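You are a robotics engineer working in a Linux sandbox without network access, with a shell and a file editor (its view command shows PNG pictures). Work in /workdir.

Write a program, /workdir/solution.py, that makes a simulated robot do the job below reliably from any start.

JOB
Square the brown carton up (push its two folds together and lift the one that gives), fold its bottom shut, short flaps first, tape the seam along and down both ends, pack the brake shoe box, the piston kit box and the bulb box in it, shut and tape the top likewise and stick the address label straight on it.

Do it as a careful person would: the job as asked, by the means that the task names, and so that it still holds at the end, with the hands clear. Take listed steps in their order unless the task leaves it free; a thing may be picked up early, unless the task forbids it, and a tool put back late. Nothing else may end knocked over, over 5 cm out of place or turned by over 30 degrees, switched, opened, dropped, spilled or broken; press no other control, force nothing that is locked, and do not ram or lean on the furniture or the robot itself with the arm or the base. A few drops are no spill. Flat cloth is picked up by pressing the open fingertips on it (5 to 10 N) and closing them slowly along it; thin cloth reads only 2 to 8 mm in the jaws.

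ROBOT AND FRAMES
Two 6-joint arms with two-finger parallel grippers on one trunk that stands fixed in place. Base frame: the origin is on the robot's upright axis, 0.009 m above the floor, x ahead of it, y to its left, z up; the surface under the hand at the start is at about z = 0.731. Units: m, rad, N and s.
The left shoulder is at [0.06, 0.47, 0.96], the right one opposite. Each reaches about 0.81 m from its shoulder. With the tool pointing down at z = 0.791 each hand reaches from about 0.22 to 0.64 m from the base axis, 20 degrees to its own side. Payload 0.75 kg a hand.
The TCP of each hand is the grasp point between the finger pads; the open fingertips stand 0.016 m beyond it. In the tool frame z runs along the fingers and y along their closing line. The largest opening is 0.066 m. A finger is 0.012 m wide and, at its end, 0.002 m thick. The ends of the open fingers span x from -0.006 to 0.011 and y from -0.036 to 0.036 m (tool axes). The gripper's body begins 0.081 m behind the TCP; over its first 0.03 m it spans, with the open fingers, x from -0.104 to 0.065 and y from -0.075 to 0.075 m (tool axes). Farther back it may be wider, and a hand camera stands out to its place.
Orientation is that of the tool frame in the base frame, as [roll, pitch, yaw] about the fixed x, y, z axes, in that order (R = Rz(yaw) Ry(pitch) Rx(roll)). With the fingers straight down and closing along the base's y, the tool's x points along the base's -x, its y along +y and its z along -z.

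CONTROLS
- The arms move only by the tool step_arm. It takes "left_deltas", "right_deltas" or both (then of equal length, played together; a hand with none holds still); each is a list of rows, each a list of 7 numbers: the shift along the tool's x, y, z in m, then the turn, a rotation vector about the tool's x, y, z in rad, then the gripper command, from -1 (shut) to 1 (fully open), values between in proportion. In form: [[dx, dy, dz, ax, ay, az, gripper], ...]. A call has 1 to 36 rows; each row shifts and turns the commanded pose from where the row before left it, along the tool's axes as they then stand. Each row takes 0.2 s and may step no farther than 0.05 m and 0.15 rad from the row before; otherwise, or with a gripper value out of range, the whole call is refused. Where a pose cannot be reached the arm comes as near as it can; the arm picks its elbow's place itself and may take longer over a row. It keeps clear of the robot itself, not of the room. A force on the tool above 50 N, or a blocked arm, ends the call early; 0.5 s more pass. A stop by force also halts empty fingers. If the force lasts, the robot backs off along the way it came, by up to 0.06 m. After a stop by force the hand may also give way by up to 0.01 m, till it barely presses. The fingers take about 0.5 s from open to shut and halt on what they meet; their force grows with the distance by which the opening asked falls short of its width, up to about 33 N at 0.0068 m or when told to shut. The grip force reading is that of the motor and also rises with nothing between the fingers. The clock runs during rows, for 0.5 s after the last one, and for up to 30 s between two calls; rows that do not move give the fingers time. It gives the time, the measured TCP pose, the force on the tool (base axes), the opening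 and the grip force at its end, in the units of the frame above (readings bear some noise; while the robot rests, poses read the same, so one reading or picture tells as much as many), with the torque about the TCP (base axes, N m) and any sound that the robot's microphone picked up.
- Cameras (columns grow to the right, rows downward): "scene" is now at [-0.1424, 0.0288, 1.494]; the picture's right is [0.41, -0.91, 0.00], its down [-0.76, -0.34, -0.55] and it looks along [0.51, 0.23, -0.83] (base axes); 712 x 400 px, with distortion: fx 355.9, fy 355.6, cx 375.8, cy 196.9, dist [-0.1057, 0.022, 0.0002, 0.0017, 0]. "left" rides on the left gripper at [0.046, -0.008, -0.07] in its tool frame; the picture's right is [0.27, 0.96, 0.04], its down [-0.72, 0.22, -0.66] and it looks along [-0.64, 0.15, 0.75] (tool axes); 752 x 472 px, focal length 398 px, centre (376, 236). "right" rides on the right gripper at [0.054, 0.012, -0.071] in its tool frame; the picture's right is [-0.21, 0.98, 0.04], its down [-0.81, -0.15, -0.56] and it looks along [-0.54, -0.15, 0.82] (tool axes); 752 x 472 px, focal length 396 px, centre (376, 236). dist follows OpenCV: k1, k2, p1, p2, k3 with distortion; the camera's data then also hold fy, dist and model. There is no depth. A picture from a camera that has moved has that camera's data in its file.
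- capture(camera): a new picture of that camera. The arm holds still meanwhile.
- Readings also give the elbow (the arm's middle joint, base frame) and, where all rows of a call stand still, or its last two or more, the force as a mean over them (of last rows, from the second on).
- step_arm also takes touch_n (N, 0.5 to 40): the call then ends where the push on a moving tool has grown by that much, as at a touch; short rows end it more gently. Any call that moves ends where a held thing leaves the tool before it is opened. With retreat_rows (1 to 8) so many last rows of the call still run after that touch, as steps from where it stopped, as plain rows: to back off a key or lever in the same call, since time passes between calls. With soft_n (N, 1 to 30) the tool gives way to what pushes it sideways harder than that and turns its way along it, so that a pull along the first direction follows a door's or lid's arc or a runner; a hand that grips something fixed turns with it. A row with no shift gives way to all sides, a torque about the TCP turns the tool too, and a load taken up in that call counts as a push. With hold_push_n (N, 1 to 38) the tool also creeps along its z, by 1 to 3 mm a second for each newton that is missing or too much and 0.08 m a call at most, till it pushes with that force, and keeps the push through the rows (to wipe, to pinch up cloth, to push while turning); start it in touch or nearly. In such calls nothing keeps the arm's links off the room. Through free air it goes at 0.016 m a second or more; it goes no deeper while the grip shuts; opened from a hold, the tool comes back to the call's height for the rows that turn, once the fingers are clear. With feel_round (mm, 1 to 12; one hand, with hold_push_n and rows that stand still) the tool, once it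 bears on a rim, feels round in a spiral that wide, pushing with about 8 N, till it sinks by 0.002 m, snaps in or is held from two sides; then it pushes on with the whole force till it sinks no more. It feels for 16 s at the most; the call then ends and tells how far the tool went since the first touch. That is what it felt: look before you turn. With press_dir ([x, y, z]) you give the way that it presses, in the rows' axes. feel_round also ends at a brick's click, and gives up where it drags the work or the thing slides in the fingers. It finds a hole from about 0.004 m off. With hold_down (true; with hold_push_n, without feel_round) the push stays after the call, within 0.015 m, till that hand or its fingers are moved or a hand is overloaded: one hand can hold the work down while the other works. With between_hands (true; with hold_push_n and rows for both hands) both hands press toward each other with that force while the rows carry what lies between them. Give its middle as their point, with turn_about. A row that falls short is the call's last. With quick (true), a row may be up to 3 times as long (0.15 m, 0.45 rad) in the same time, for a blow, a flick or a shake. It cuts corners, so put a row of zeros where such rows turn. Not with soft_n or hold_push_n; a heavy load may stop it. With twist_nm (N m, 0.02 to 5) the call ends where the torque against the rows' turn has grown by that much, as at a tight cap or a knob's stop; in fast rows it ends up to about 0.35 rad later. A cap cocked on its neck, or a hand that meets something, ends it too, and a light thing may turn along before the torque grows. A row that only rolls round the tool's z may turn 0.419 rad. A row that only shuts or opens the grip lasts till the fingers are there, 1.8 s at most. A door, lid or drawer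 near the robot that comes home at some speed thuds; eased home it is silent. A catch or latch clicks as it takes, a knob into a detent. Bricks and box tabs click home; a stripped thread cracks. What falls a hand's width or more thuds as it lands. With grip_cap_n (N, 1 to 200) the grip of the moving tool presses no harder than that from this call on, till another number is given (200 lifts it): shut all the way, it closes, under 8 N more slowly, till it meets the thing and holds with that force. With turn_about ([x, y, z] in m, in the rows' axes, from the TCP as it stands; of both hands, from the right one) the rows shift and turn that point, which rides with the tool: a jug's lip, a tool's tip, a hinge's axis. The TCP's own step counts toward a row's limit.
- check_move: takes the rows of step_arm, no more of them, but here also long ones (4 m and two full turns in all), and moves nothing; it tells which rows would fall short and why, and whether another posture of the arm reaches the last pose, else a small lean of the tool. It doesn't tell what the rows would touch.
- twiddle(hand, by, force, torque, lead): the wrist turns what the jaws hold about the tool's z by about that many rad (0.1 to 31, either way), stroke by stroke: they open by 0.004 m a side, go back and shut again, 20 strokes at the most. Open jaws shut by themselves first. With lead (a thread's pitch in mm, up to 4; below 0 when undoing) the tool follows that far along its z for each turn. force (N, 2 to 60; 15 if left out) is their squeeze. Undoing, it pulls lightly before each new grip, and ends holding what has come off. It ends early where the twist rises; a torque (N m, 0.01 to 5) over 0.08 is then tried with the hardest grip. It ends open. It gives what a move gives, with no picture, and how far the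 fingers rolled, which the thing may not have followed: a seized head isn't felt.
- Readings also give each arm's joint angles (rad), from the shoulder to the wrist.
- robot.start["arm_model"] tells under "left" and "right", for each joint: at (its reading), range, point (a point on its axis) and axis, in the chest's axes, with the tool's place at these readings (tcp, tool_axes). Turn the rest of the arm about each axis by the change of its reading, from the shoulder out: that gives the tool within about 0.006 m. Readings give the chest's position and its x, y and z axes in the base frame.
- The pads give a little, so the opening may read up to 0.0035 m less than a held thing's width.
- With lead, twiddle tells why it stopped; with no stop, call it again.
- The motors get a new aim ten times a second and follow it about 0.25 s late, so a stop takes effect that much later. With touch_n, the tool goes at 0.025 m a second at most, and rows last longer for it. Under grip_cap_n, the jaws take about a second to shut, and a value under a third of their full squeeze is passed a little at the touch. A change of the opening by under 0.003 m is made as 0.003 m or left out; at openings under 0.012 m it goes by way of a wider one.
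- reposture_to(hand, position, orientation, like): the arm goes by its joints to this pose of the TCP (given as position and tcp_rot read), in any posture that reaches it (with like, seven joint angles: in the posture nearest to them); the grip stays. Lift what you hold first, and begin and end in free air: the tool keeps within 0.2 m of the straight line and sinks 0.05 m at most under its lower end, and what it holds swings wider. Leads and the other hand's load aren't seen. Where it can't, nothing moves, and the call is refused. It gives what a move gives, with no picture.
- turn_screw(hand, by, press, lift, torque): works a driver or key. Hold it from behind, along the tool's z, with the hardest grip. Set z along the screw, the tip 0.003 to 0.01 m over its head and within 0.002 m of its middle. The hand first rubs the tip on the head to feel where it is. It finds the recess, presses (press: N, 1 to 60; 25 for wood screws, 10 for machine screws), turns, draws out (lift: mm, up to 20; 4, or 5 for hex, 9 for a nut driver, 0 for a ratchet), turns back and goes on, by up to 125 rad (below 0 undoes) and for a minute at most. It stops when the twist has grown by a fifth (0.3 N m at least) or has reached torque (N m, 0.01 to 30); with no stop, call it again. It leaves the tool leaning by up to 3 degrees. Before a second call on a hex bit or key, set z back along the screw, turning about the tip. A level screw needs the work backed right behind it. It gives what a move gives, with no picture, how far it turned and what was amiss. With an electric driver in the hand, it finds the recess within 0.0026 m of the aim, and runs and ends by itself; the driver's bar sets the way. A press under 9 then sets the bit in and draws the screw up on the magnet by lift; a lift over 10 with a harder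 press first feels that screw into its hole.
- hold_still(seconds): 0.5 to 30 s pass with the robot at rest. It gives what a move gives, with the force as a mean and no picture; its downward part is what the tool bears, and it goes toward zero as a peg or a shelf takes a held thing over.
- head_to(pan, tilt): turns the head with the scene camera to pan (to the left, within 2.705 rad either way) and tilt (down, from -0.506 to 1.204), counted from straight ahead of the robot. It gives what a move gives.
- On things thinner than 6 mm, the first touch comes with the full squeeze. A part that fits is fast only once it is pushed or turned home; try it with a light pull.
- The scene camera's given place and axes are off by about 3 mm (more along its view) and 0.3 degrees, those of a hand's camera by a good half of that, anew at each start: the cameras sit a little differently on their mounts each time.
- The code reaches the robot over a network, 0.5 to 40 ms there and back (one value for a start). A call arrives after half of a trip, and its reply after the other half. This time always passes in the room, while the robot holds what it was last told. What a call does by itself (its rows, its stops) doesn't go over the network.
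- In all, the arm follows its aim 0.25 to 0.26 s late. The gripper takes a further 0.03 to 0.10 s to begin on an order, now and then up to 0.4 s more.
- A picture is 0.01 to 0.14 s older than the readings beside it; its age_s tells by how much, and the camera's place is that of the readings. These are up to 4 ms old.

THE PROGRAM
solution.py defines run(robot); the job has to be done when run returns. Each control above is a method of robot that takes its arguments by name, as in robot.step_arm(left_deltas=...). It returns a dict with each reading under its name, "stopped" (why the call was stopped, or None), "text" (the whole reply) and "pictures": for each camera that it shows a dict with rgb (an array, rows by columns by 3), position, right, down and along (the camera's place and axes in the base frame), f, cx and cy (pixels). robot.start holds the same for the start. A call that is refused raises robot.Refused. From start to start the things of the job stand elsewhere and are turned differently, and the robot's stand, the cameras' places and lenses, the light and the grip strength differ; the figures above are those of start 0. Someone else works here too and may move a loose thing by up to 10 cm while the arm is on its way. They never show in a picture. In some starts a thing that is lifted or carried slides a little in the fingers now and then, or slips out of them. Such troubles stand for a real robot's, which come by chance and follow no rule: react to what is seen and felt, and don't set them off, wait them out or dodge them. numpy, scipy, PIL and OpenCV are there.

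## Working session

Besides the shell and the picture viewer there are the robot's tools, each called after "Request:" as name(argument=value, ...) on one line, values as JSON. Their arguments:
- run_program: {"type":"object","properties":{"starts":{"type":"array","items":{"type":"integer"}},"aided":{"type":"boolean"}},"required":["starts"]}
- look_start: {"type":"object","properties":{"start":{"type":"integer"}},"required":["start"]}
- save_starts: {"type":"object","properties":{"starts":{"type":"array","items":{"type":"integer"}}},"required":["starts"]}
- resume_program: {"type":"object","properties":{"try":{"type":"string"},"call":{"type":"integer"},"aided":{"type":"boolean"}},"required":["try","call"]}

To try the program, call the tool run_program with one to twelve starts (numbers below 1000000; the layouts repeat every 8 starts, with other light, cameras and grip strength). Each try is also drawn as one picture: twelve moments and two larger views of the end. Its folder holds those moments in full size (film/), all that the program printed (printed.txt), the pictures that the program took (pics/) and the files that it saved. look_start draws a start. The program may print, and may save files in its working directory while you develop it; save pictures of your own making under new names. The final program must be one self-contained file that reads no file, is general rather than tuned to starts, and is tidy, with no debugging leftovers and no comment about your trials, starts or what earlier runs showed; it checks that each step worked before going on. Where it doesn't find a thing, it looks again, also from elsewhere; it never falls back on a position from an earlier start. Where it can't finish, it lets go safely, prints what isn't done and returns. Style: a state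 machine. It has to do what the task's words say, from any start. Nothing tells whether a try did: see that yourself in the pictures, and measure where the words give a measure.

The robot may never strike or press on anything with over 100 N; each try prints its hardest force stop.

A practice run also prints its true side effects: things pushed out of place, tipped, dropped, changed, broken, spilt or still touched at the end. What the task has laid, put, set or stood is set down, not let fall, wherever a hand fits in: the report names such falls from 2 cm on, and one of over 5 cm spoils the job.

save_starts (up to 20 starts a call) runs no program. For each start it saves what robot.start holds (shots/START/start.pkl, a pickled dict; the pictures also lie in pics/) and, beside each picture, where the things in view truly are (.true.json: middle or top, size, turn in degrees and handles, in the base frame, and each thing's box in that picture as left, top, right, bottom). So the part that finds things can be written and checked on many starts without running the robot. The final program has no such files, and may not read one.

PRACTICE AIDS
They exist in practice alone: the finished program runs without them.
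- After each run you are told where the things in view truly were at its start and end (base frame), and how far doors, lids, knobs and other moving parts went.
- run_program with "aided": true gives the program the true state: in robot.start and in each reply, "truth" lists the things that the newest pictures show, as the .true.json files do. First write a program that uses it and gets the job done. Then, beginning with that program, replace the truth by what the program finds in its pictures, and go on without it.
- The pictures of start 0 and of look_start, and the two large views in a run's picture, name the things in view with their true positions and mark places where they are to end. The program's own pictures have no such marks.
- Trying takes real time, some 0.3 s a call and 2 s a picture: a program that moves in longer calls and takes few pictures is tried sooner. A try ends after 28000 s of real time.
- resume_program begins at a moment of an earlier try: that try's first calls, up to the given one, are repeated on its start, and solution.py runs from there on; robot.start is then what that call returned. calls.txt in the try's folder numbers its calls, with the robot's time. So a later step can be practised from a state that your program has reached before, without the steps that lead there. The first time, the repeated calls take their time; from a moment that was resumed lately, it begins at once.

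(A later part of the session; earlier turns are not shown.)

```bash
cd /workdir && for s in 20 23 24 25; do echo START $s; ./LG 101_start$s 6 9 170 | grep -v "confirm$\|^==" ; done
```

```text
START 20
  [49] look carto(387,-92,872,-66) by(0,0,0) 87,-2,71,1,65,1 0.92 | sq88 bl67 br67
  [50] held l(417,26,980) lag(-1,2,0) w3 r(392,-68,916) lag(4,-6,-6) w66 | sq91 bl101 br93
  [51] 44 l(385,13,970) lag(-4,-1,-6) w5 | sq91 bb34 bl102 br94
  [52] 78 l(364,4,940) lag(1,1,-6) w4 r(392,-64,1048) lag(0,-1,2) w66 | sq91 bb71 bl89 br88
  [53] look carto(392,-96,872,-62) by(6,-3,3) 90,-2,90,37,86,2 0.89 l(344,67,1048) lag(0,0,1) w30 | sq90 bb37 bl86 br85
  [54] pinned l(397,-37,941) lag(-1,6,-23) w0 | sq90 bb90 bl90 br90 tb2 -1,-1,-1
  [55] look carto(380,-100,872,-59) by(-12,-4,4) 89,-1,91,88,90,2 0.93 | sq90 bb90 bl90 br90 tb2
  [56] near r(371,-135,939) lag(-1,-6,-12) w0 | sq88 bb90 bf90 bl90 tf6 -3,-1,1
  [57] look carto(400,-93,872,-47) by(20,7,11) 88,90,90,90,90,7 0.88 | sq88 bb90 bf90 bl90 tf6
  [58] open l(379,-49,948) lag(-8,-4,-9) w52 | sq88 bb90 bf90 bl90 tf5 1,9,0
  [59] pressed l(375,-52,942) lag(-11,-1,-25) w52 | sq88 bb90 bf90 bl90 tf6 0,8,-1
START 23
  [47] look carto(396,-92,858,-67) by(1,0,0) 87,-2,72,1,65,1 0.96 | sq87 bl67 br67
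  [48] held l(429,26,966) lag(-1,1,1) w3 r(403,-72,901) lag(2,-2,-4) w66 | sq91 bl101 br93
  [49] 44 l(395,13,955) lag(-4,-2,-5) w5 | sq92 bb34 bl102 br94
  [50] 78 l(375,4,926) lag(1,1,-5) w3 r(400,-66,1035) lag(1,1,2) w66 | sq92 bb74 bl89 br88
  [51] look carto(399,-99,858,-63) by(3,-7,4) 90,-2,91,38,86,3 0.82 l(357,67,1033) lag(-2,0,2) w30 | sq91 bb39 bl87 br84
  [52] pinned l(403,-41,931) lag(0,6,-27) w0 | sq91 bb90 bl90 br90 -1,-1,2
  [53] look carto(391,-104,858,-61) by(-8,-4,2) 90,-2,94,90,90,2 0.88 | sq91 bb90 bl90 br90
  [54] near r(383,-150,922) lag(-3,4,-9) w0 | sq87 bb90 bl90 br90 tb4 7,-4,-2
  [55] look carto(438,-82,858,-38) by(47,22,23) 88,90,89,85,90,2 0.88 | sq87 bb90 bl90 br90 tb4
  [56] open l(409,-45,938) lag(-5,-1,-13) w52 | sq87 bb90 bl90 br90 1,5,3
  [57] pressed l(406,-50,932) lag(-10,2,-29) w53 | sq87 bb90 bl90 br90 2,5,3
START 24
  [48] look carto(408,-62,858,-66) by(0,0,0) 91,-1,71,2,65,1 0.95 | sq91 bl67 br67
  [49] held l(435,62,965) lag(1,1,1) w3 r(413,-35,904) lag(3,-8,-8) w65 | sq92 bb2 bl98 br91
  [50] 44 l(403,48,953) lag(-3,-1,-3) w4 | sq92 bb37 bl100 br93 tf2
  [51] 78 l(385,39,927) lag(0,1,-7) w5 r(414,-35,1035) lag(-1,-1,1) w66 | sq92 bb71 bl89 br88 tf2
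  [52] look carto(412,-65,858,-62) by(4,-3,4) 91,-2,94,38,86,2 0.86 l(364,103,1036) lag(0,-1,-2) w30 | sq92 bb38 bl88 br83
  [53] pinned l(417,-5,929) lag(-3,6,-24) w0 | sq92 bb90 bl90 br90 tf2 0,0,1
  [54] look carto(409,-67,858,-62) by(-3,-2,0) 91,-1,95,89,90,4 0.91 | sq92 bb90 bl90 br90 tf2
  [55] near r(399,-104,925) lag(-1,-7,-14) w0 | sq92 bb90 bf90 bl90 tf4 -4,0,2
  [56] look carto(419,-65,858,-58) by(10,3,5) 92,90,90,93,90,5 0.83 | sq92 bb90 bf90 bl90 tf4
  [57] open l(401,-14,936) lag(-6,-1,-10) w52 | sq92 bb90 bf90 bl90 tf3 0,6,1
  [58] pressed l(397,-17,929) lag(-9,2,-25) w52 | sq92 bb90 bf90 bl90 tf3 0,6,1
START 25
  [51] look carto(383,-95,874,-64) by(0,0,0) 88,-2,70,2,65,2 0.85 | sq88 bl66 br68
  [52] held l(408,25,983) lag(-1,1,-1) w3 r(389,-72,917) lag(2,-4,-4) w66 | sq91 bb2 bl101 br95
  [53] 44 l(376,10,973) lag(-3,0,-6) w4 | sq91 bb37 bl102 br97 tf2
  [54] 78 l(358,2,942) lag(0,1,-6) w3 r(390,-68,1052) lag(-3,0,1) w66 | sq91 bb73 bl89 br88
  [55] look carto(387,-99,874,-61) by(5,-4,4) 90,-1,89,39,86,3 0.75 l(333,63,1049) lag(1,0,2) w30 r(334,-349,1120) lag(-4,-1,0) w66 | sq90 bb39 bl86 br85
  [56] pinned l(394,-37,944) lag(-4,3,-24) w0 | sq90 bb39 bl86 br86 tb-2 tf2 -2,4,-1
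  [57] look carto(350,-124,874,-53) by(-37,-25,7) 90,1,91,88,82,4 0.79 | sq90 bb39 bl86 br86 tb-2 tf2
  [58] near r(350,-168,941) lag(-6,1,-10) w0 | sq92 bb88 bl90 tb8 5,-1,1
  [59] look carto(381,-115,874,-108) by(31,9,-55) 89,90,90,90,90,3 0.23 | sq92 bb88 bl90 tb8
  [60] look carto(370,-117,874,-109) by(20,7,-56) 86,90,90,90,90,4 0.26 | sq92 bb88 bl90 tb8
  [61] look carto(370,-118,874,-112) by(20,6,-59) 89,90,90,90,90,4 0.30 | sq92 bb89 bl90 tb8
  [62] TROUBLE the carton is not to be seen as it should stand | sq92 bb89 bl90 tb8
```

```bash
cd /workdir && cat > LT <<'E'
#!/bin/bash
for r in "$@"; do echo $r; ./LG $r 0 99 600 | grep -E "  roll|  tape|\] (beside|righted)|look tape \([0-9]+,-?[0-9]+,(9|10)" | sed -E 's/^  tape ([0-9]+),([0-9]+,){20,}([0-9]+)$/top \1..\3/; s/.*(beside|righted).*(droop[-0-9]+).*/\2/; s/.*look tape \([^)]*\) by\([^)]*\) ([-0-9]+ 0\.[0-9]+).*/seen \1/' | tr '\n' ' ' | sed -E 's/ (droop[-0-9]+ droop)/\n\1/g'; echo; done
E
chmod +x LT; ./LT 101_start20 101_start24; ./LG 101_start20 0 99 200 | tail -12
```

```text
101_start20
droop42 droop1 seen 3 0.51   roll 142,-41>0,0,-4 126,-41>2,0,-4r 126,-22>1,-2,-6 126,-2>0,-3,-7r 124,20>-5,-1,-1r 110,19>-2,1,2 103,12>-1,-1,0r 70,12>0,1,1r 0,12>3,3,6rr -60,12>3,0,6rr -105,12>2,0,5rr -130,10>-4,-1,-2 -130,-15>-2,-1,6 -126,-16>4,-1,-3! -126,-17>9,1,-1!r -126,-36>10,0,7! -126,-54>14,0,-2! -126,-53>8,-1,6! -130,-53>10,1,11! -152,-50>8,0,7! -166,60>10,0,-1s 100,100>10,0,3 top 36..35   tape 43,45,44,44,42   tape 61,61,61,58,57 
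101_start24
droop10 droop1 seen 4 0.43   roll 142,-41>0,-1,0 126,-41>1,-1,-6r 126,-22>1,-2,-11r 126,-2>0,-2,-11r 124,20>-6,-1,-2 110,19>-3,1,-2 103,12>5,0,3r 70,12>4,0,2r 0,12>4,0,3 -60,12>3,-1,3s -105,12>3,-2,3 -130,10>-2,-2,-4 -130,-15>-1,0,4 -126,-16>3,-1,1 -126,-17>6,-1,-5 -126,-18>10,0,-4 -126,-36>13,-1,5 -126,-54>13,-2,0 -126,-53>10,0,5 -130,-53>9,1,9! -152,-50>13,-1,5! -166,60>14,0,-5 100,100>14,2,0 top 101..40   tape 101,99,99,100,99   tape 76,76,77,74,71
droop30 droop1 seen 5 0.50   roll 142,-41>0,-1,0 126,-41>3,0,-5 126,-39>2,-2,-7 126,-35>2,-2,-9 126,-22>1,-3,-11 126,-2>1,-2,-11 124,20>-6,-1,-3 110,19>-3,1,-1 103,12>6,2,5r 70,12>3,1,4r 0,12>3,1,5r -60,12>5,0,4 -105,12>4,0,4s -130,10>-3,-1,-4 -130,-15>-1,1,5 -126,-16>0,1,5 -126,-17>0,2,5 -126,-18>1,2,6 -126,-36>2,1,7 -126,-54>2,1,6 -126,-53>1,0,3 -130,-53>1,3,8 -152,-50>1,2,6 -166,60>3,0,-5 100,100>1,2,0 top 101..41   tape 101,100,100,100,100   tape 73,73,75,73,73 
  [142] lifted l(317,67,860) lag(-4,-7,12) w43 r(313,-193,860) lag(1,6,9) w43 | sq90
  [143] moved l(352,35,862) lag(1,-8,13) w43 r(456,-202,862) lag(-7,15,7) w43 | sq90
  [144] look carto(401,-84,809,-65) by(84,-22,25) 88,0,5,6,0,81 0.95 | sq90
== 35 fold_short
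  [145] look carto(401,-84,809,-66) by(0,0,0) 88,0,5,6,0,81 0.94 | sq90
  [146] look carto(402,-84,809,-65) by(0,0,0) 89,-1,5,6,0,80 0.96 l(347,21,988) lag(0,-1,-1) w0 r(443,-194,988) lag(0,1,-1) w0 | sq90 confirm
  [147] 30 l(363,-16,928) lag(-1,0,-4) w0 r(428,-159,929) lag(-1,2,-4) w0 | sq90 tl10 tr14
  [148] 65 l(387,-48,914) lag(-7,2,-21) w0 r(418,-118,906) lag(0,-7,-11) w0 | sq90 tl37 tr48
  [149] 100 l(389,-58,864) lag(-4,5,-17) w0 r(412,-105,856) lag(5,-11,-7) w0 | sq90 tl81 tr89
  [150] 122 l(384,-55,832) lag(-2,9,-13) w0 r(406,-104,824) lag(15,-19,-3) w0 | sq90 tl103 tr111
  [151] TROUBLE a short flap is jammed | sq90 tl103 tr111
== 36 recover
```

```bash
cd /workdir && ls && wc -l p/*.py
```

```text
L
LB
LD
LG
LL
LS
LT
__pycache__
ed.py
exp
mk
mk2
old
p
pics
runs
shots
solution.py
src
start0
t
  320 p/a_geom.py
  214 p/b_things.py
  312 p/c_eyes.py
  752 p/d_job.py
   63 p/z_dev.py
 1661 total
```

```bash
cd /workdir && cat p/a_geom.py
```

```text
"""Erects, packs, tapes and labels a carton with two arms. Units: m, rad, N; names ending in _deg hold degrees."""
from collections import Counter
from contextlib import suppress
from dataclasses import dataclass, replace
from functools import cache

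import cv2
import numpy as np
from scipy.ndimage import gaussian_filter1d, map_coordinates, maximum_filter1d
from scipy.optimize import minimize
from scipy.spatial import ConvexHull
from scipy.spatial.transform import Rotation

# ---------------------------------------------------------------- geometry

rad, deg, sin, cos, norm = np.radians, np.degrees, np.sin, np.cos, np.linalg.norm
X, Y, Z = np.eye(3)


def vec(*values):
    return np.array(values, float)


def unit(v):
    return v / norm(v)


def turn(axis, angle):
    x, y, z = axis
    k = np.array([[0, -z, y], [z, 0, -x], [-y, x, 0]])
    return np.eye(3) + sin(angle) * k + (1 - cos(angle)) * k @ k


def from_rotvec(v):
    angle = norm(v)
    return turn(v / angle, angle) if angle > 1e-12 else np.eye(3)


def to_rotvec(R):
    return Rotation.from_matrix(R).as_rotvec()


def wrap(angle, period=2 * np.pi):
    return (angle + period / 2) % period - period / 2


def heading(v):
    return np.arctan2(v[1], v[0])


def level(angle):
    return vec(cos(angle), sin(angle), 0)


def axes(z, x):
    """Tool axes with the fingers along z and the camera on the side of x."""
    z = unit(z)
    x = unit(x - z * (x @ z))
    return np.column_stack([x, np.cross(z, x), z])


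def dipped(direction, dip_deg):
    """A level direction, tipped downward."""
    return direction * cos(rad(dip_deg)) - Z * sin(rad(dip_deg))


def mix(a, b, s):
    return [x + (y - x) * s for x, y in zip(a, b)]


@dataclass
class Pose:
    """A frame in the base frame; for a hand, gap is the opening of its jaws (None leaves them)."""
    p: np.ndarray
    R: np.ndarray
    gap: float = None

    def at(self, x, y, z):
        return self.p + self.R @ vec(x, y, z)

    def __matmul__(self, local):
        return replace(local, p=self.at(*local.p), R=self.R @ local.R)

    def inverse(self):
        return Pose(-self.R.T @ self.p, self.R.T)

    def moved(self, shift):
        return replace(self, p=self.p + shift)

    def back(self, distance):
        return self.moved(-self.R[:, 2] * distance)

    def toward(self, other, s):
        return Pose(self.p + (other.p - self.p) * s, self.R @ from_rotvec(to_rotvec(self.R.T @ other.R) * s), other.gap)


def nudge(change, pivot=np.zeros(3)):
    """A shift by change[:3] and a turn about a pivot by change[3:]."""
    R = from_rotvec(change[3:])
    return Pose(change[:3] + pivot - R @ pivot, R)


def fingertips(point, R, gap=None, x=0.004, y=0.0):
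    """The hand pose that puts the spot (x, y) of the fingers' end plane on a point."""
    return Pose(point - R @ vec(x, y, 0.016), R, gap)


class Trouble(Exception):
    """A step did not work."""


def require(condition, trouble):
    if not condition:
        raise Trouble(trouble)


# ---------------------------------------------------------------- arms

HANDS = ('left', 'right')
SIDE = {'left': -1.0, 'right': 1.0}
SHOULDER = {'left': vec(0.06, 0.47, 0.96), 'right': vec(0.06, -0.47, 0.96)}
UPPER_ARM, FOREARM, HAND, ELBOW_CRANK = 0.30586, 0.3, 0.19974, 0.196
JOINT_LOW = vec(-3.054, -1.815, 0.035, -3.054, -1.8326, -3.054)
JOINT_HIGH = vec(3.054, 1.2217, 3.1067, 3.054, 2.199, 3.054)
JOINT_FRICTION = vec(0.0023, 0.0155, 0.0078, 0.0017, 0.0035, 0.0038)
JOINT_SAG = vec(0, 0.047, 0.021, 0.1, 0.12, 0)
JOINT_STIFFNESS = vec(160, 280, 330, 40, 160, 20)
WIDE = 0.066


def forward(hand, q):
    s = SIDE[hand]
    base = turn(Z, s * q[0])
    forearm = base @ turn(Y, q[1] + q[2])
    R = forearm @ turn(Z, s * q[3]) @ turn(Y, q[4]) @ turn(Z, s * q[5])
    upper = base @ vec(sin(q[1] + ELBOW_CRANK), 0, cos(q[1] + ELBOW_CRANK))
    return Pose(SHOULDER[hand] + upper * UPPER_ARM + forearm[:, 2] * FOREARM + R[:, 2] * HAND, R)


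def joint_torques(hand, q, lever, force):
    """The torques that exert a force at a point given in the tool's axes."""
    point = forward(hand, q).at(*lever)
    return np.array([force @ (forward(hand, q + step).at(*lever) - point) for step in np.eye(6) * 1e-5]) / 1e-5


def spare_reach(hand, pose):
    return UPPER_ARM + FOREARM - norm(pose.at(0, 0, -HAND) - SHOULDER[hand])


def postures(hand, pose):
    """The two sets of joint angles that reach a pose: wrist bent one way or the other."""
    require(spare_reach(hand, pose) > 0, f'the {hand} hand cannot reach that far')
    s, wrist = SIDE[hand], pose.at(0, 0, -HAND) - SHOULDER[hand]
    bend = np.arccos((wrist @ wrist - UPPER_ARM ** 2 - FOREARM ** 2) / (2 * UPPER_ARM * FOREARM))
    lift = np.arctan2(norm(wrist[:2]), wrist[2]) - np.arctan2(FOREARM * sin(bend), UPPER_ARM + FOREARM * cos(bend))
    M = (turn(Z, heading(wrist)) @ turn(Y, lift + bend)).T @ pose.R
    arm = [s * heading(wrist), lift - ELBOW_CRANK, bend + ELBOW_CRANK]
    a, b, c = s * heading(M[:, 2]), np.arccos(np.clip(M[2, 2], -1, 1)), s * np.arctan2(M[2, 1], -M[2, 0])
    return vec(*arm, a, b, c), vec(*arm, wrap(a + np.pi), -b, wrap(c + np.pi))


def joint_room(q):
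    return np.min(np.minimum(q - JOINT_LOW, JOINT_HIGH - q))


def joint_path(hand, q, poses):
    path = []
    for pose in poses:
        q = q + min((wrap(option - q) for option in postures(hand, pose)), key=lambda change: np.abs(change).sum())
        path.append(q)


def best_posture(hand, poses):
    """Joint angles at the first pose from which the others are followed farthest from the joints' ends."""
    poses = poses[:1] + [a.toward(b, s / 6) for a, b in zip(poses, poses[1:]) for s in range(1, 7)]

    def merit(q):
        return min(joint_room(joint_path(hand, q, poses)), 0.5) - 0.05 * abs(q[3])
    return max(postures(hand, poses[0]), key=merit)


class Arms:
    """Moves both arms, allowing for friction, sag, the offsets of the joints' readings and how each arm sits on the trunk."""

    def __init__(self, robot):
        self.robot = robot
        self.reply = robot.start
        self.offset, self.lead = ({hand: np.zeros(6) for hand in HANDS} for _ in range(2))
        self.seat = {hand: nudge(np.zeros(6)) for hand in HANDS}
        self.aim = {hand: self.joints(hand) for hand in HANDS}
        self.sent = {hand: forward(hand, self.reading(hand)) for hand in HANDS}
        self.gap = {hand: WIDE for hand in HANDS}
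        self.heard = ''

    def reading(self, hand):
        return np.delete(self.reply[hand + '_joint angles'], 2)

    def joints(self, hand):
        return self.reading(hand) + self.offset[hand]

    def pose(self, hand):
        return self.seat[hand] @ forward(hand, self.joints(hand))

    def goal(self, hand):
        return self.seat[hand] @ forward(hand, self.aim[hand])

    def path(self, hand, poses):
        return joint_path(hand, self.aim[hand], [self.seat[hand].inverse() @ pose for pose in poses])

    def solids(self, hand):
        return [solid(self.seat[hand], 0, 1, part) for part in arm_solids(hand, self.joints(hand), self.width(hand))]

    def lag(self, hand):
        """How far the hand stays behind its goal, as when it presses on something."""
        return self.goal(hand).p - self.pose(hand).p

    def width(self, hand):
        return self.reply[hand + '_gripper_width']

    def pressing(self, hand, pose, force, point=None):
        """The goal at which the soft arm, stopped at that pose, presses with that force at a point."""
        q = self.path(hand, [pose])[0]
        lever = vec(0.004, 0, 0.016) if point is None else pose.R.T @ (point - pose.p)
        return replace(self.seat[hand] @ forward(hand, q + joint_torques(hand, q, lever, force) / JOINT_STIFFNESS), gap=pose.gap)

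    def command(self, hand):
        """The joint readings to ask for so that the arm comes to rest on its aim."""
        sag = JOINT_SAG * joint_torques(hand, self.aim[hand], (0, 0, -0.14), Z)
        return np.clip(self.aim[hand] - self.offset[hand] + self.lead[hand] + sag, JOINT_LOW + 0.02, JOINT_HIGH - 0.02)

    def reposture(self, hand, q):
        """Goes to joint angles by the robot's own planner, which also sets the commanded pose outright."""
        self.aim[hand], self.lead[hand] = q, np.zeros(6)
        asked = self.command(hand)
        pose = self.sent[hand] = forward(hand, asked)
        self.reply = self.robot.reposture_to(hand=hand, position=pose.p.tolist(), like=np.insert(asked, 2, 0).tolist(),
                                             orientation=Rotation.from_matrix(pose.R).as_euler('xyz').tolist())

    def take_up(self, hand):
        """Takes up the command where the arm stands."""
        try:
            self.reposture(hand, self.joints(hand))
        except self.robot.Refused:
            self.sent[hand] = forward(hand, self.reading(hand))

    def follow(self, paths, gaps=None, **options):
        """Plays joint paths of equal length."""
        rows = {hand: [] for hand in paths}
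        for i in range(min(map(len, paths.values()))):
            goals, pieces = {}, 1
            for hand, path in paths.items():
                pull = self.lead[hand] + (path[i] - self.aim[hand]) * JOINT_FRICTION / 0.001
                self.lead[hand], self.aim[hand] = np.clip(pull, -JOINT_FRICTION, JOINT_FRICTION), path[i]
                if gaps and gaps[hand][i] is not None:
                    self.gap[hand] = gaps[hand][i]
                a, b = self.sent[hand], forward(hand, self.command(hand))
                pieces = max(pieces, 1 + int(max(norm(b.p - a.p) / 0.045, norm(to_rotvec(a.R.T @ b.R)) / 0.14)))
                goals[hand] = b
            for hand, goal in goals.items():
                for left in range(pieces, 0, -1):
                    a, b = self.sent[hand], self.sent[hand].toward(goal, 1 / left)
                    row = [*a.R.T @ (b.p - a.p), *to_rotvec(a.R.T @ b.R), min(1, 2 * self.gap[hand] / WIDE - 1)]
                    rows[hand].append([float(value) for value in row])
                    self.sent[hand] = b
        count = min(map(len, rows.values()))
        for part in np.array_split(np.arange(count), -(-count // 36)):
            deltas = {hand + '_deltas': [rows[hand][i] for i in part] for hand in rows}
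            self.reply = self.robot.step_arm(**deltas, **options)
            self.heard += ''.join(line for line in self.reply['text'].split('\n') if line.startswith('heard'))
            stopped = self.reply['stopped']
            if stopped or 'out of reach' in self.reply['text']:
                for hand in rows:
                    self.take_up(hand)
                require(not stopped, stopped)
                return

    def swing(self, **targets):
        """Moves through free air by the joints. A target is joint angles, a pose, or a list of the poses to come."""
        ends, count = {}, 1
        for hand, target in targets.items():
            target = [target] if isinstance(target, Pose) else target
            if isinstance(target, list):
                self.gap[hand] = self.gap[hand] if target[0].gap is None else target[0].gap
                target = best_posture(hand, [self.seat[hand].inverse() @ pose for pose in target])
            start = self.aim[hand]
            if start[4] * target[4] < 0:
                straight, bend = start + (target - start) * start[4] / (start[4] - target[4]), np.eye(6)[4] * np.sign(start[4]) * 0.2
                self.swing(**{hand: straight + bend})
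                self.reposture(hand, straight - bend)
            change = np.abs(target - self.aim[hand]) / vec(0.07, 0.08, 0.1, 0.13, 0.13, 0.13)
            ends[hand], count = target, max(count, 1 + int(change.max()))
        shares = [*np.arange(1, count + 1) / (count + 0.3), 1, 1]
        self.follow({hand: [self.aim[hand] + (end - self.aim[hand]) * s for s in shares] for hand, end in ends.items()})

    def sweep(self, poses_at, count, rest=1, **options):
        """Follows poses_at(s), a pose for each moving hand, as s goes from 0 to 1."""
        steps = [poses_at(min(1, i / count)) for i in range(1, count + rest + 1)]
        poses = {hand: [step[hand] for step in steps] for hand in steps[0]}
        self.follow({hand: self.path(hand, poses[hand]) for hand in poses},
                    {hand: [pose.gap for pose in poses[hand]] for hand in poses}, **options)

    def line(self, step=0.02, left=None, right=None, **options):
        ends = {hand: (self.goal(hand), pose) for hand, pose in zip(HANDS, (left, right)) if pose}
        count = 1 + int(max(max(norm(b.p - a.p) / step, norm(to_rotvec(a.R.T @ b.R)) / 0.08) for a, b in ends.values()))
        self.sweep(lambda s: {hand: a.toward(b, s) for hand, (a, b) in ends.items()}, count, **options)

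    def jaws(self, hand, gap, force=200):
        self.follow({hand: [self.aim[hand]] * 4}, {hand: [gap] * 4}, grip_cap_n=force)
        return self.width(hand)

    def withdraw(self, hand, back, clear):
        """Draws a hand back along its fingers and up toward a clear height, as far as it reaches."""
        start = self.pose(hand).back(back)
        for share in (0, 0.5, 1):
            pose = start.moved(Z * share * max(0, clear - start.p[2]))
            if room(hand, pose, []) > 0:
                self.line(0.012, **{hand: pose})
```

```bash
cd /workdir && cat p/b_things.py
```

```text
# ---------------------------------------------------------------- the things, as sets of convex solids

LENGTH, WIDTH, HEIGHT, CARD, FLAP = 0.22, 0.15, 0.101, 0.004, 0.0755
NEAR, RIGHT, FAR, LEFT = range(4)
LYING, STANDING, UPRIGHT = WIDTH / 2 + CARD, HEIGHT / 2 + FLAP, (HEIGHT + CARD) / 2

GUN_GRIP = Pose(vec(-0.044, -0.017, 0), np.diag([1.0, -1, -1]))
GUN_ROLLER, ROLLER_RADIUS, GUN_THICKNESS, GUN_WEIGHT = vec(0.141, -0.05, 0), 0.0125, 0.058, 3.5

LABEL_LENGTH, LABEL_WIDTH, FEEDER_HEIGHT = 0.114, 0.076, 0.0755

BROWN, ORANGE, WHITE = vec(1, 0, -1), vec(0.5, -0.2, -0.3), vec(0.1, 0.1, 0.1)
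BLUE, RED, YELLOW = vec(-0.6, 0, 0.6), vec(0.6, -0.9, 0.3), vec(0, 0.6, -0.6)
BOXES = {'brake shoe box': (BLUE, vec(0.115, 0.055, 0.042)), 'piston kit box': (RED, vec(0.075, 0.055, 0.045)),
         'bulb box': (YELLOW, vec(0.075, 0.038, 0.038))}

CUBE = np.array([(x, y, z) for x in (-0.5, 0.5) for y in (-0.5, 0.5) for z in (-0.5, 0.5)])
HANDLE = np.vstack([CUBE * (vec(0.1205, 0.0148, 0.026) + axis * 0.007) for axis in (X, Y, Z)])
DECK = vec(-0.13, 0, 0.54) + CUBE * (0.6, 1.2, 0.6)
DRUM = np.array([level(angle) / 2 + Z * z for angle in np.arange(24) * np.pi / 12 for z in (-0.5, 0.5)])
FINGER = np.array([(x, y, z) for z, xs, thickness in ((16, (-4, 11), 2), (-30, (-17, 24), 20), (-52, (-25, 30), 24), (-79, (-17, 24), 24))
                   for x in xs for y in (0, thickness)]) / 1000
MOTOR = np.array([(x, y, z) for x, z in ((-100, -98), (-117, -126), (-74, -146), (-38, -140), (-38, -120)) for y in (-25, 25)]) / 1000


def solid(frame, middle, size, form=CUBE):
    return frame.p + (middle + form * size) @ frame.R.T


def hand_solids(pose, gap):
    fingers = [solid(pose, Y * side * gap / 2, (1, side, 1), FINGER) for side in (-1, 1)]
    return fingers + [solid(pose, (0.004, 0, -0.092), (0.041, 0.15, 0.025)), solid(pose, (0.045, 0, -0.084), (0.041, 0.042, 0.022)),
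                      solid(pose, 0, 1, MOTOR), solid(pose, (-0.005, 0, -0.165), (0.066, 0.06, 0.14))]


@cache
def hand_points(gap):
    """Spots along the edges of a hand, in its own axes."""
    faces = np.vstack([part[ConvexHull(part).simplices] for part in hand_solids(Pose(np.zeros(3), np.eye(3)), gap)])
    return np.unique(np.linspace(faces, np.roll(faces, 1, 1), 9).reshape(-1, 3).round(4), axis=0)


def arm_solids(hand, q, gap):
    base = turn(Z, SIDE[hand] * q[0])
    upper = Pose(SHOULDER[hand], base @ turn(Y, q[1] + ELBOW_CRANK))
    lower = Pose(upper.at(0, 0, UPPER_ARM), base @ turn(Y, q[1] + q[2]))
    return hand_solids(forward(hand, q), gap) + [solid(link, Z * 0.14, (0.07, 0.08, 0.36)) for link in (lower, upper)]


def distance(points, block):
    """How near the points come to a solid made from CUBE; below zero if one is inside."""
    edges = block[[4, 2, 1]] - block[0]
    lengths = norm(edges, axis=1)
    beyond = np.abs((points - block.mean(0)) @ edges.T) / lengths - lengths / 2
    return np.min(norm(np.maximum(beyond, 0), axis=1) + np.minimum(beyond.max(1), 0))


def room(hand, pose, blocks):
    """The least of a hand pose's margins: to the end of its reach, to its joints' ends and to the blocks."""
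    reach = spare_reach(hand, pose) - 0.008
    if reach <= 0:
        return reach
    points = solid(pose, 0, 1, hand_points(round(pose.gap or 0, 3)))
    return min(reach, max(map(joint_room, postures(hand, pose))) / 6, *(distance(points, block) for block in (DECK, *blocks)))


def roomiest(hand, poses, blocks, enough=0.008):
    """The first of the poses that has enough room, or else the one with the most."""
    return max(poses, key=lambda pose: min(room(hand, pose, blocks), enough))


@dataclass
class Thing:
    p: np.ndarray
    R: np.ndarray
    shape: np.ndarray = 0.0
    name: str = ''
    at = Pose.at
    surround, print_size, likeness, turn_deg = 13, 0, 0.55, 45
    spread = (0.02, 0.02, 0, 0.2)

    def varied(self, change):
        """The thing shifted by change[:3], turned by change[3] and reshaped by the rest."""
        return replace(self, p=self.p + change[:3], R=turn(Z, change[3]) @ self.R, shape=self.shape + change[4:] if len(change) > 4 else self.shape)

    def near(self, other, within, within_deg):
        return norm(self.p - other.p) < within and self.R[:, 0] @ other.R[:, 0] > cos(rad(within_deg))

    def blocks(self):
        """The room that the hands keep out of."""
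        return self.solids()


@dataclass
class Carton(Thing):
    """p is the tube's middle; R has x along the long walls and z toward the end that is worked on.

    shape holds the angle between the walls, those of the four flaps at that end and that of the other end's near flap."""
    name: str = 'carton'
    colour = BROWN
    spread = (0.02, 0.02, 0, 0.2, 0.1, 0.15, 0.15, 0.15, 0.15, 0.04)

    def wall(self, side):
        """The middle of a wall, with x along it and y inward."""
        along = (X, level(self.shape[0]), -X, -level(self.shape[0]))
        R = self.R @ turn(Z, heading(along[side]))
        return Pose(self.p + self.R @ along[side - 1] * (WIDTH, LENGTH)[side % 2] / 2 - R[:, 1] * CARD / 2, R)

    def flap(self, side, angle, end=1):
        """The middle of a flap's crease, with z along the flap as it stands at that angle."""
        wall = self.wall(side)
        return Pose(wall.at(0, 0, end * (HEIGHT / 2 - CARD * (side % 2))), wall.R @ turn(X, -end * angle))

    def varied(self, change):
        """As the angle between the walls changes, the near wall stays where it is."""
        moved, reshaped = super().varied(change[:4]), super().varied(change)
        return replace(reshaped, p=reshaped.p + moved.wall(NEAR).p - reshaped.wall(NEAR).p)

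    def flap_deg(self, side):
        return deg(self.shape[1 + side])

    def folded(self, *flaps_deg):
        return replace(self, shape=vec(self.shape[0], *rad(flaps_deg), self.shape[5]))

    def sprung_back(self):
        return self.folded(*np.minimum(deg(self.shape[1:5]), (48, 88, 0.55 * self.flap_deg(FAR) if self.flap_deg(FAR) > 60 else 50, 88)))

    def lid(self):
        """The middle of the seam once the flaps are shut."""
        return Pose(self.at(0, 0, (HEIGHT + CARD) / 2), self.R)

    def solids(self):
        panels = []
        for side, length in enumerate((LENGTH, WIDTH) * 2):
            panels.append(solid(self.wall(side), 0, (length, CARD, HEIGHT - 2 * CARD * (side % 2))))
            for end, angle in ((1, self.shape[1 + side]), (-1, self.shape[5] if side == NEAR else np.pi / 2 * (self.shape[5] > 1))):
                panels.append(solid(self.flap(side, angle, end), Z * end * FLAP / 2, (length - 0.0063, CARD, FLAP)))
        return panels

    def blocks(self):
        corners = (np.vstack(self.solids()) - self.p) @ self.R
        return [solid(self, (corners.max(0) + corners.min(0)) / 2, np.ptp(corners, axis=0))]


class Box(Thing):
    """p is the middle of its foot; shape is its size over the usual one."""
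    surround, likeness, turn_deg = 7, 0.72, 90
    spread = (0.01, 0.01, 0, 0.2, 0.04)

    @property
    def colour(self):
        return BOXES[self.name][0]

    @property
    def size(self):
        return BOXES[self.name][1] * self.shape

    @property
    def hold(self):
        """The fingertips' distance from its end and top and the hand's dip with which both fit in the carton and it hangs level."""
        return (0.044, 0.012, 70) if self.size[0] > 0.1 else (0.036, 0.016, 65)

    def solids(self):
        return [solid(self, Z * self.size[2] / 2, self.size)]

    def patches(self, eye):
        """How much colour its parts add: its top and its front bear white letters and a white band."""
        parts = [(1, (0, 0, 0.5), (1, 1, 1)), (-1, (0, -0.2, 1), (1, 0.38, 0)), (-0.3, (0, 0.23, 1), (0.88, 0.26, 0))]
        if (eye - self.p) @ self.R[:, 1] < -self.size[1] / 2:
            parts += [(-1, (0, -0.5, 0.3), (1, 0, 0.38)), (-0.3, (0, -0.5, 0.73), (0.88, 0, 0.26))]
        return [(shade, solid(self, 0.98 * self.size * middle, 0.98 * self.size * size)) for shade, middle, size in parts]


@dataclass
class Gun(Thing):
    """Lies on its side, with x from the handle toward the roller."""
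    name: str = 'tape gun'
    colour, likeness, turn_deg = ORANGE, 0.65, 180

    def solids(self):
        return [solid(self, (-0.088, -0.017, 0), 1, HANDLE), solid(self, (0.036, 0.0105, 0.001), (0.107, 0.107, 0.048), DRUM)]

    def blocks(self):
        parts = (-0.088, -0.017, 0.13, 0.022), (0.036, 0.01, 0.106, 0.07), (0.036, 0.01, 0.07, 0.106), (0.11, -0.03, 0.085, 0.065)
        return [solid(self, (x, y, 0), (length, width, GUN_THICKNESS)) for x, y, length, width in parts]


class HeldGun(Gun):
    """shape is the angle by which it has swivelled in the jaws."""
    spread = (0.1,)

    def varied(self, change):
        pose = Pose(self.p, self.R) @ swivel(change[0])
        return replace(self, p=pose.p, R=pose.R, shape=self.shape + change[0])


def swivel(angle):
    return nudge(vec(0, 0, 0, 0, angle, 0), GUN_GRIP.at(0.004, 0, 0.004))


@dataclass
class Label(Thing):
    """x runs along it, away from the end that hangs over the feeder."""
    name: str = 'label'
    colour, surround, print_size = WHITE, 61, 0.008

    def solids(self):
        return [solid(self, 0, (LABEL_LENGTH, LABEL_WIDTH, 0))]

    def blocks(self):
        parts = (0.0265, 0.118, 0.12), (0, LABEL_LENGTH, LABEL_WIDTH)
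        return [solid(self, (x, 0, -FEEDER_HEIGHT / 2), (length, width, FEEDER_HEIGHT)) for x, length, width in parts]
```

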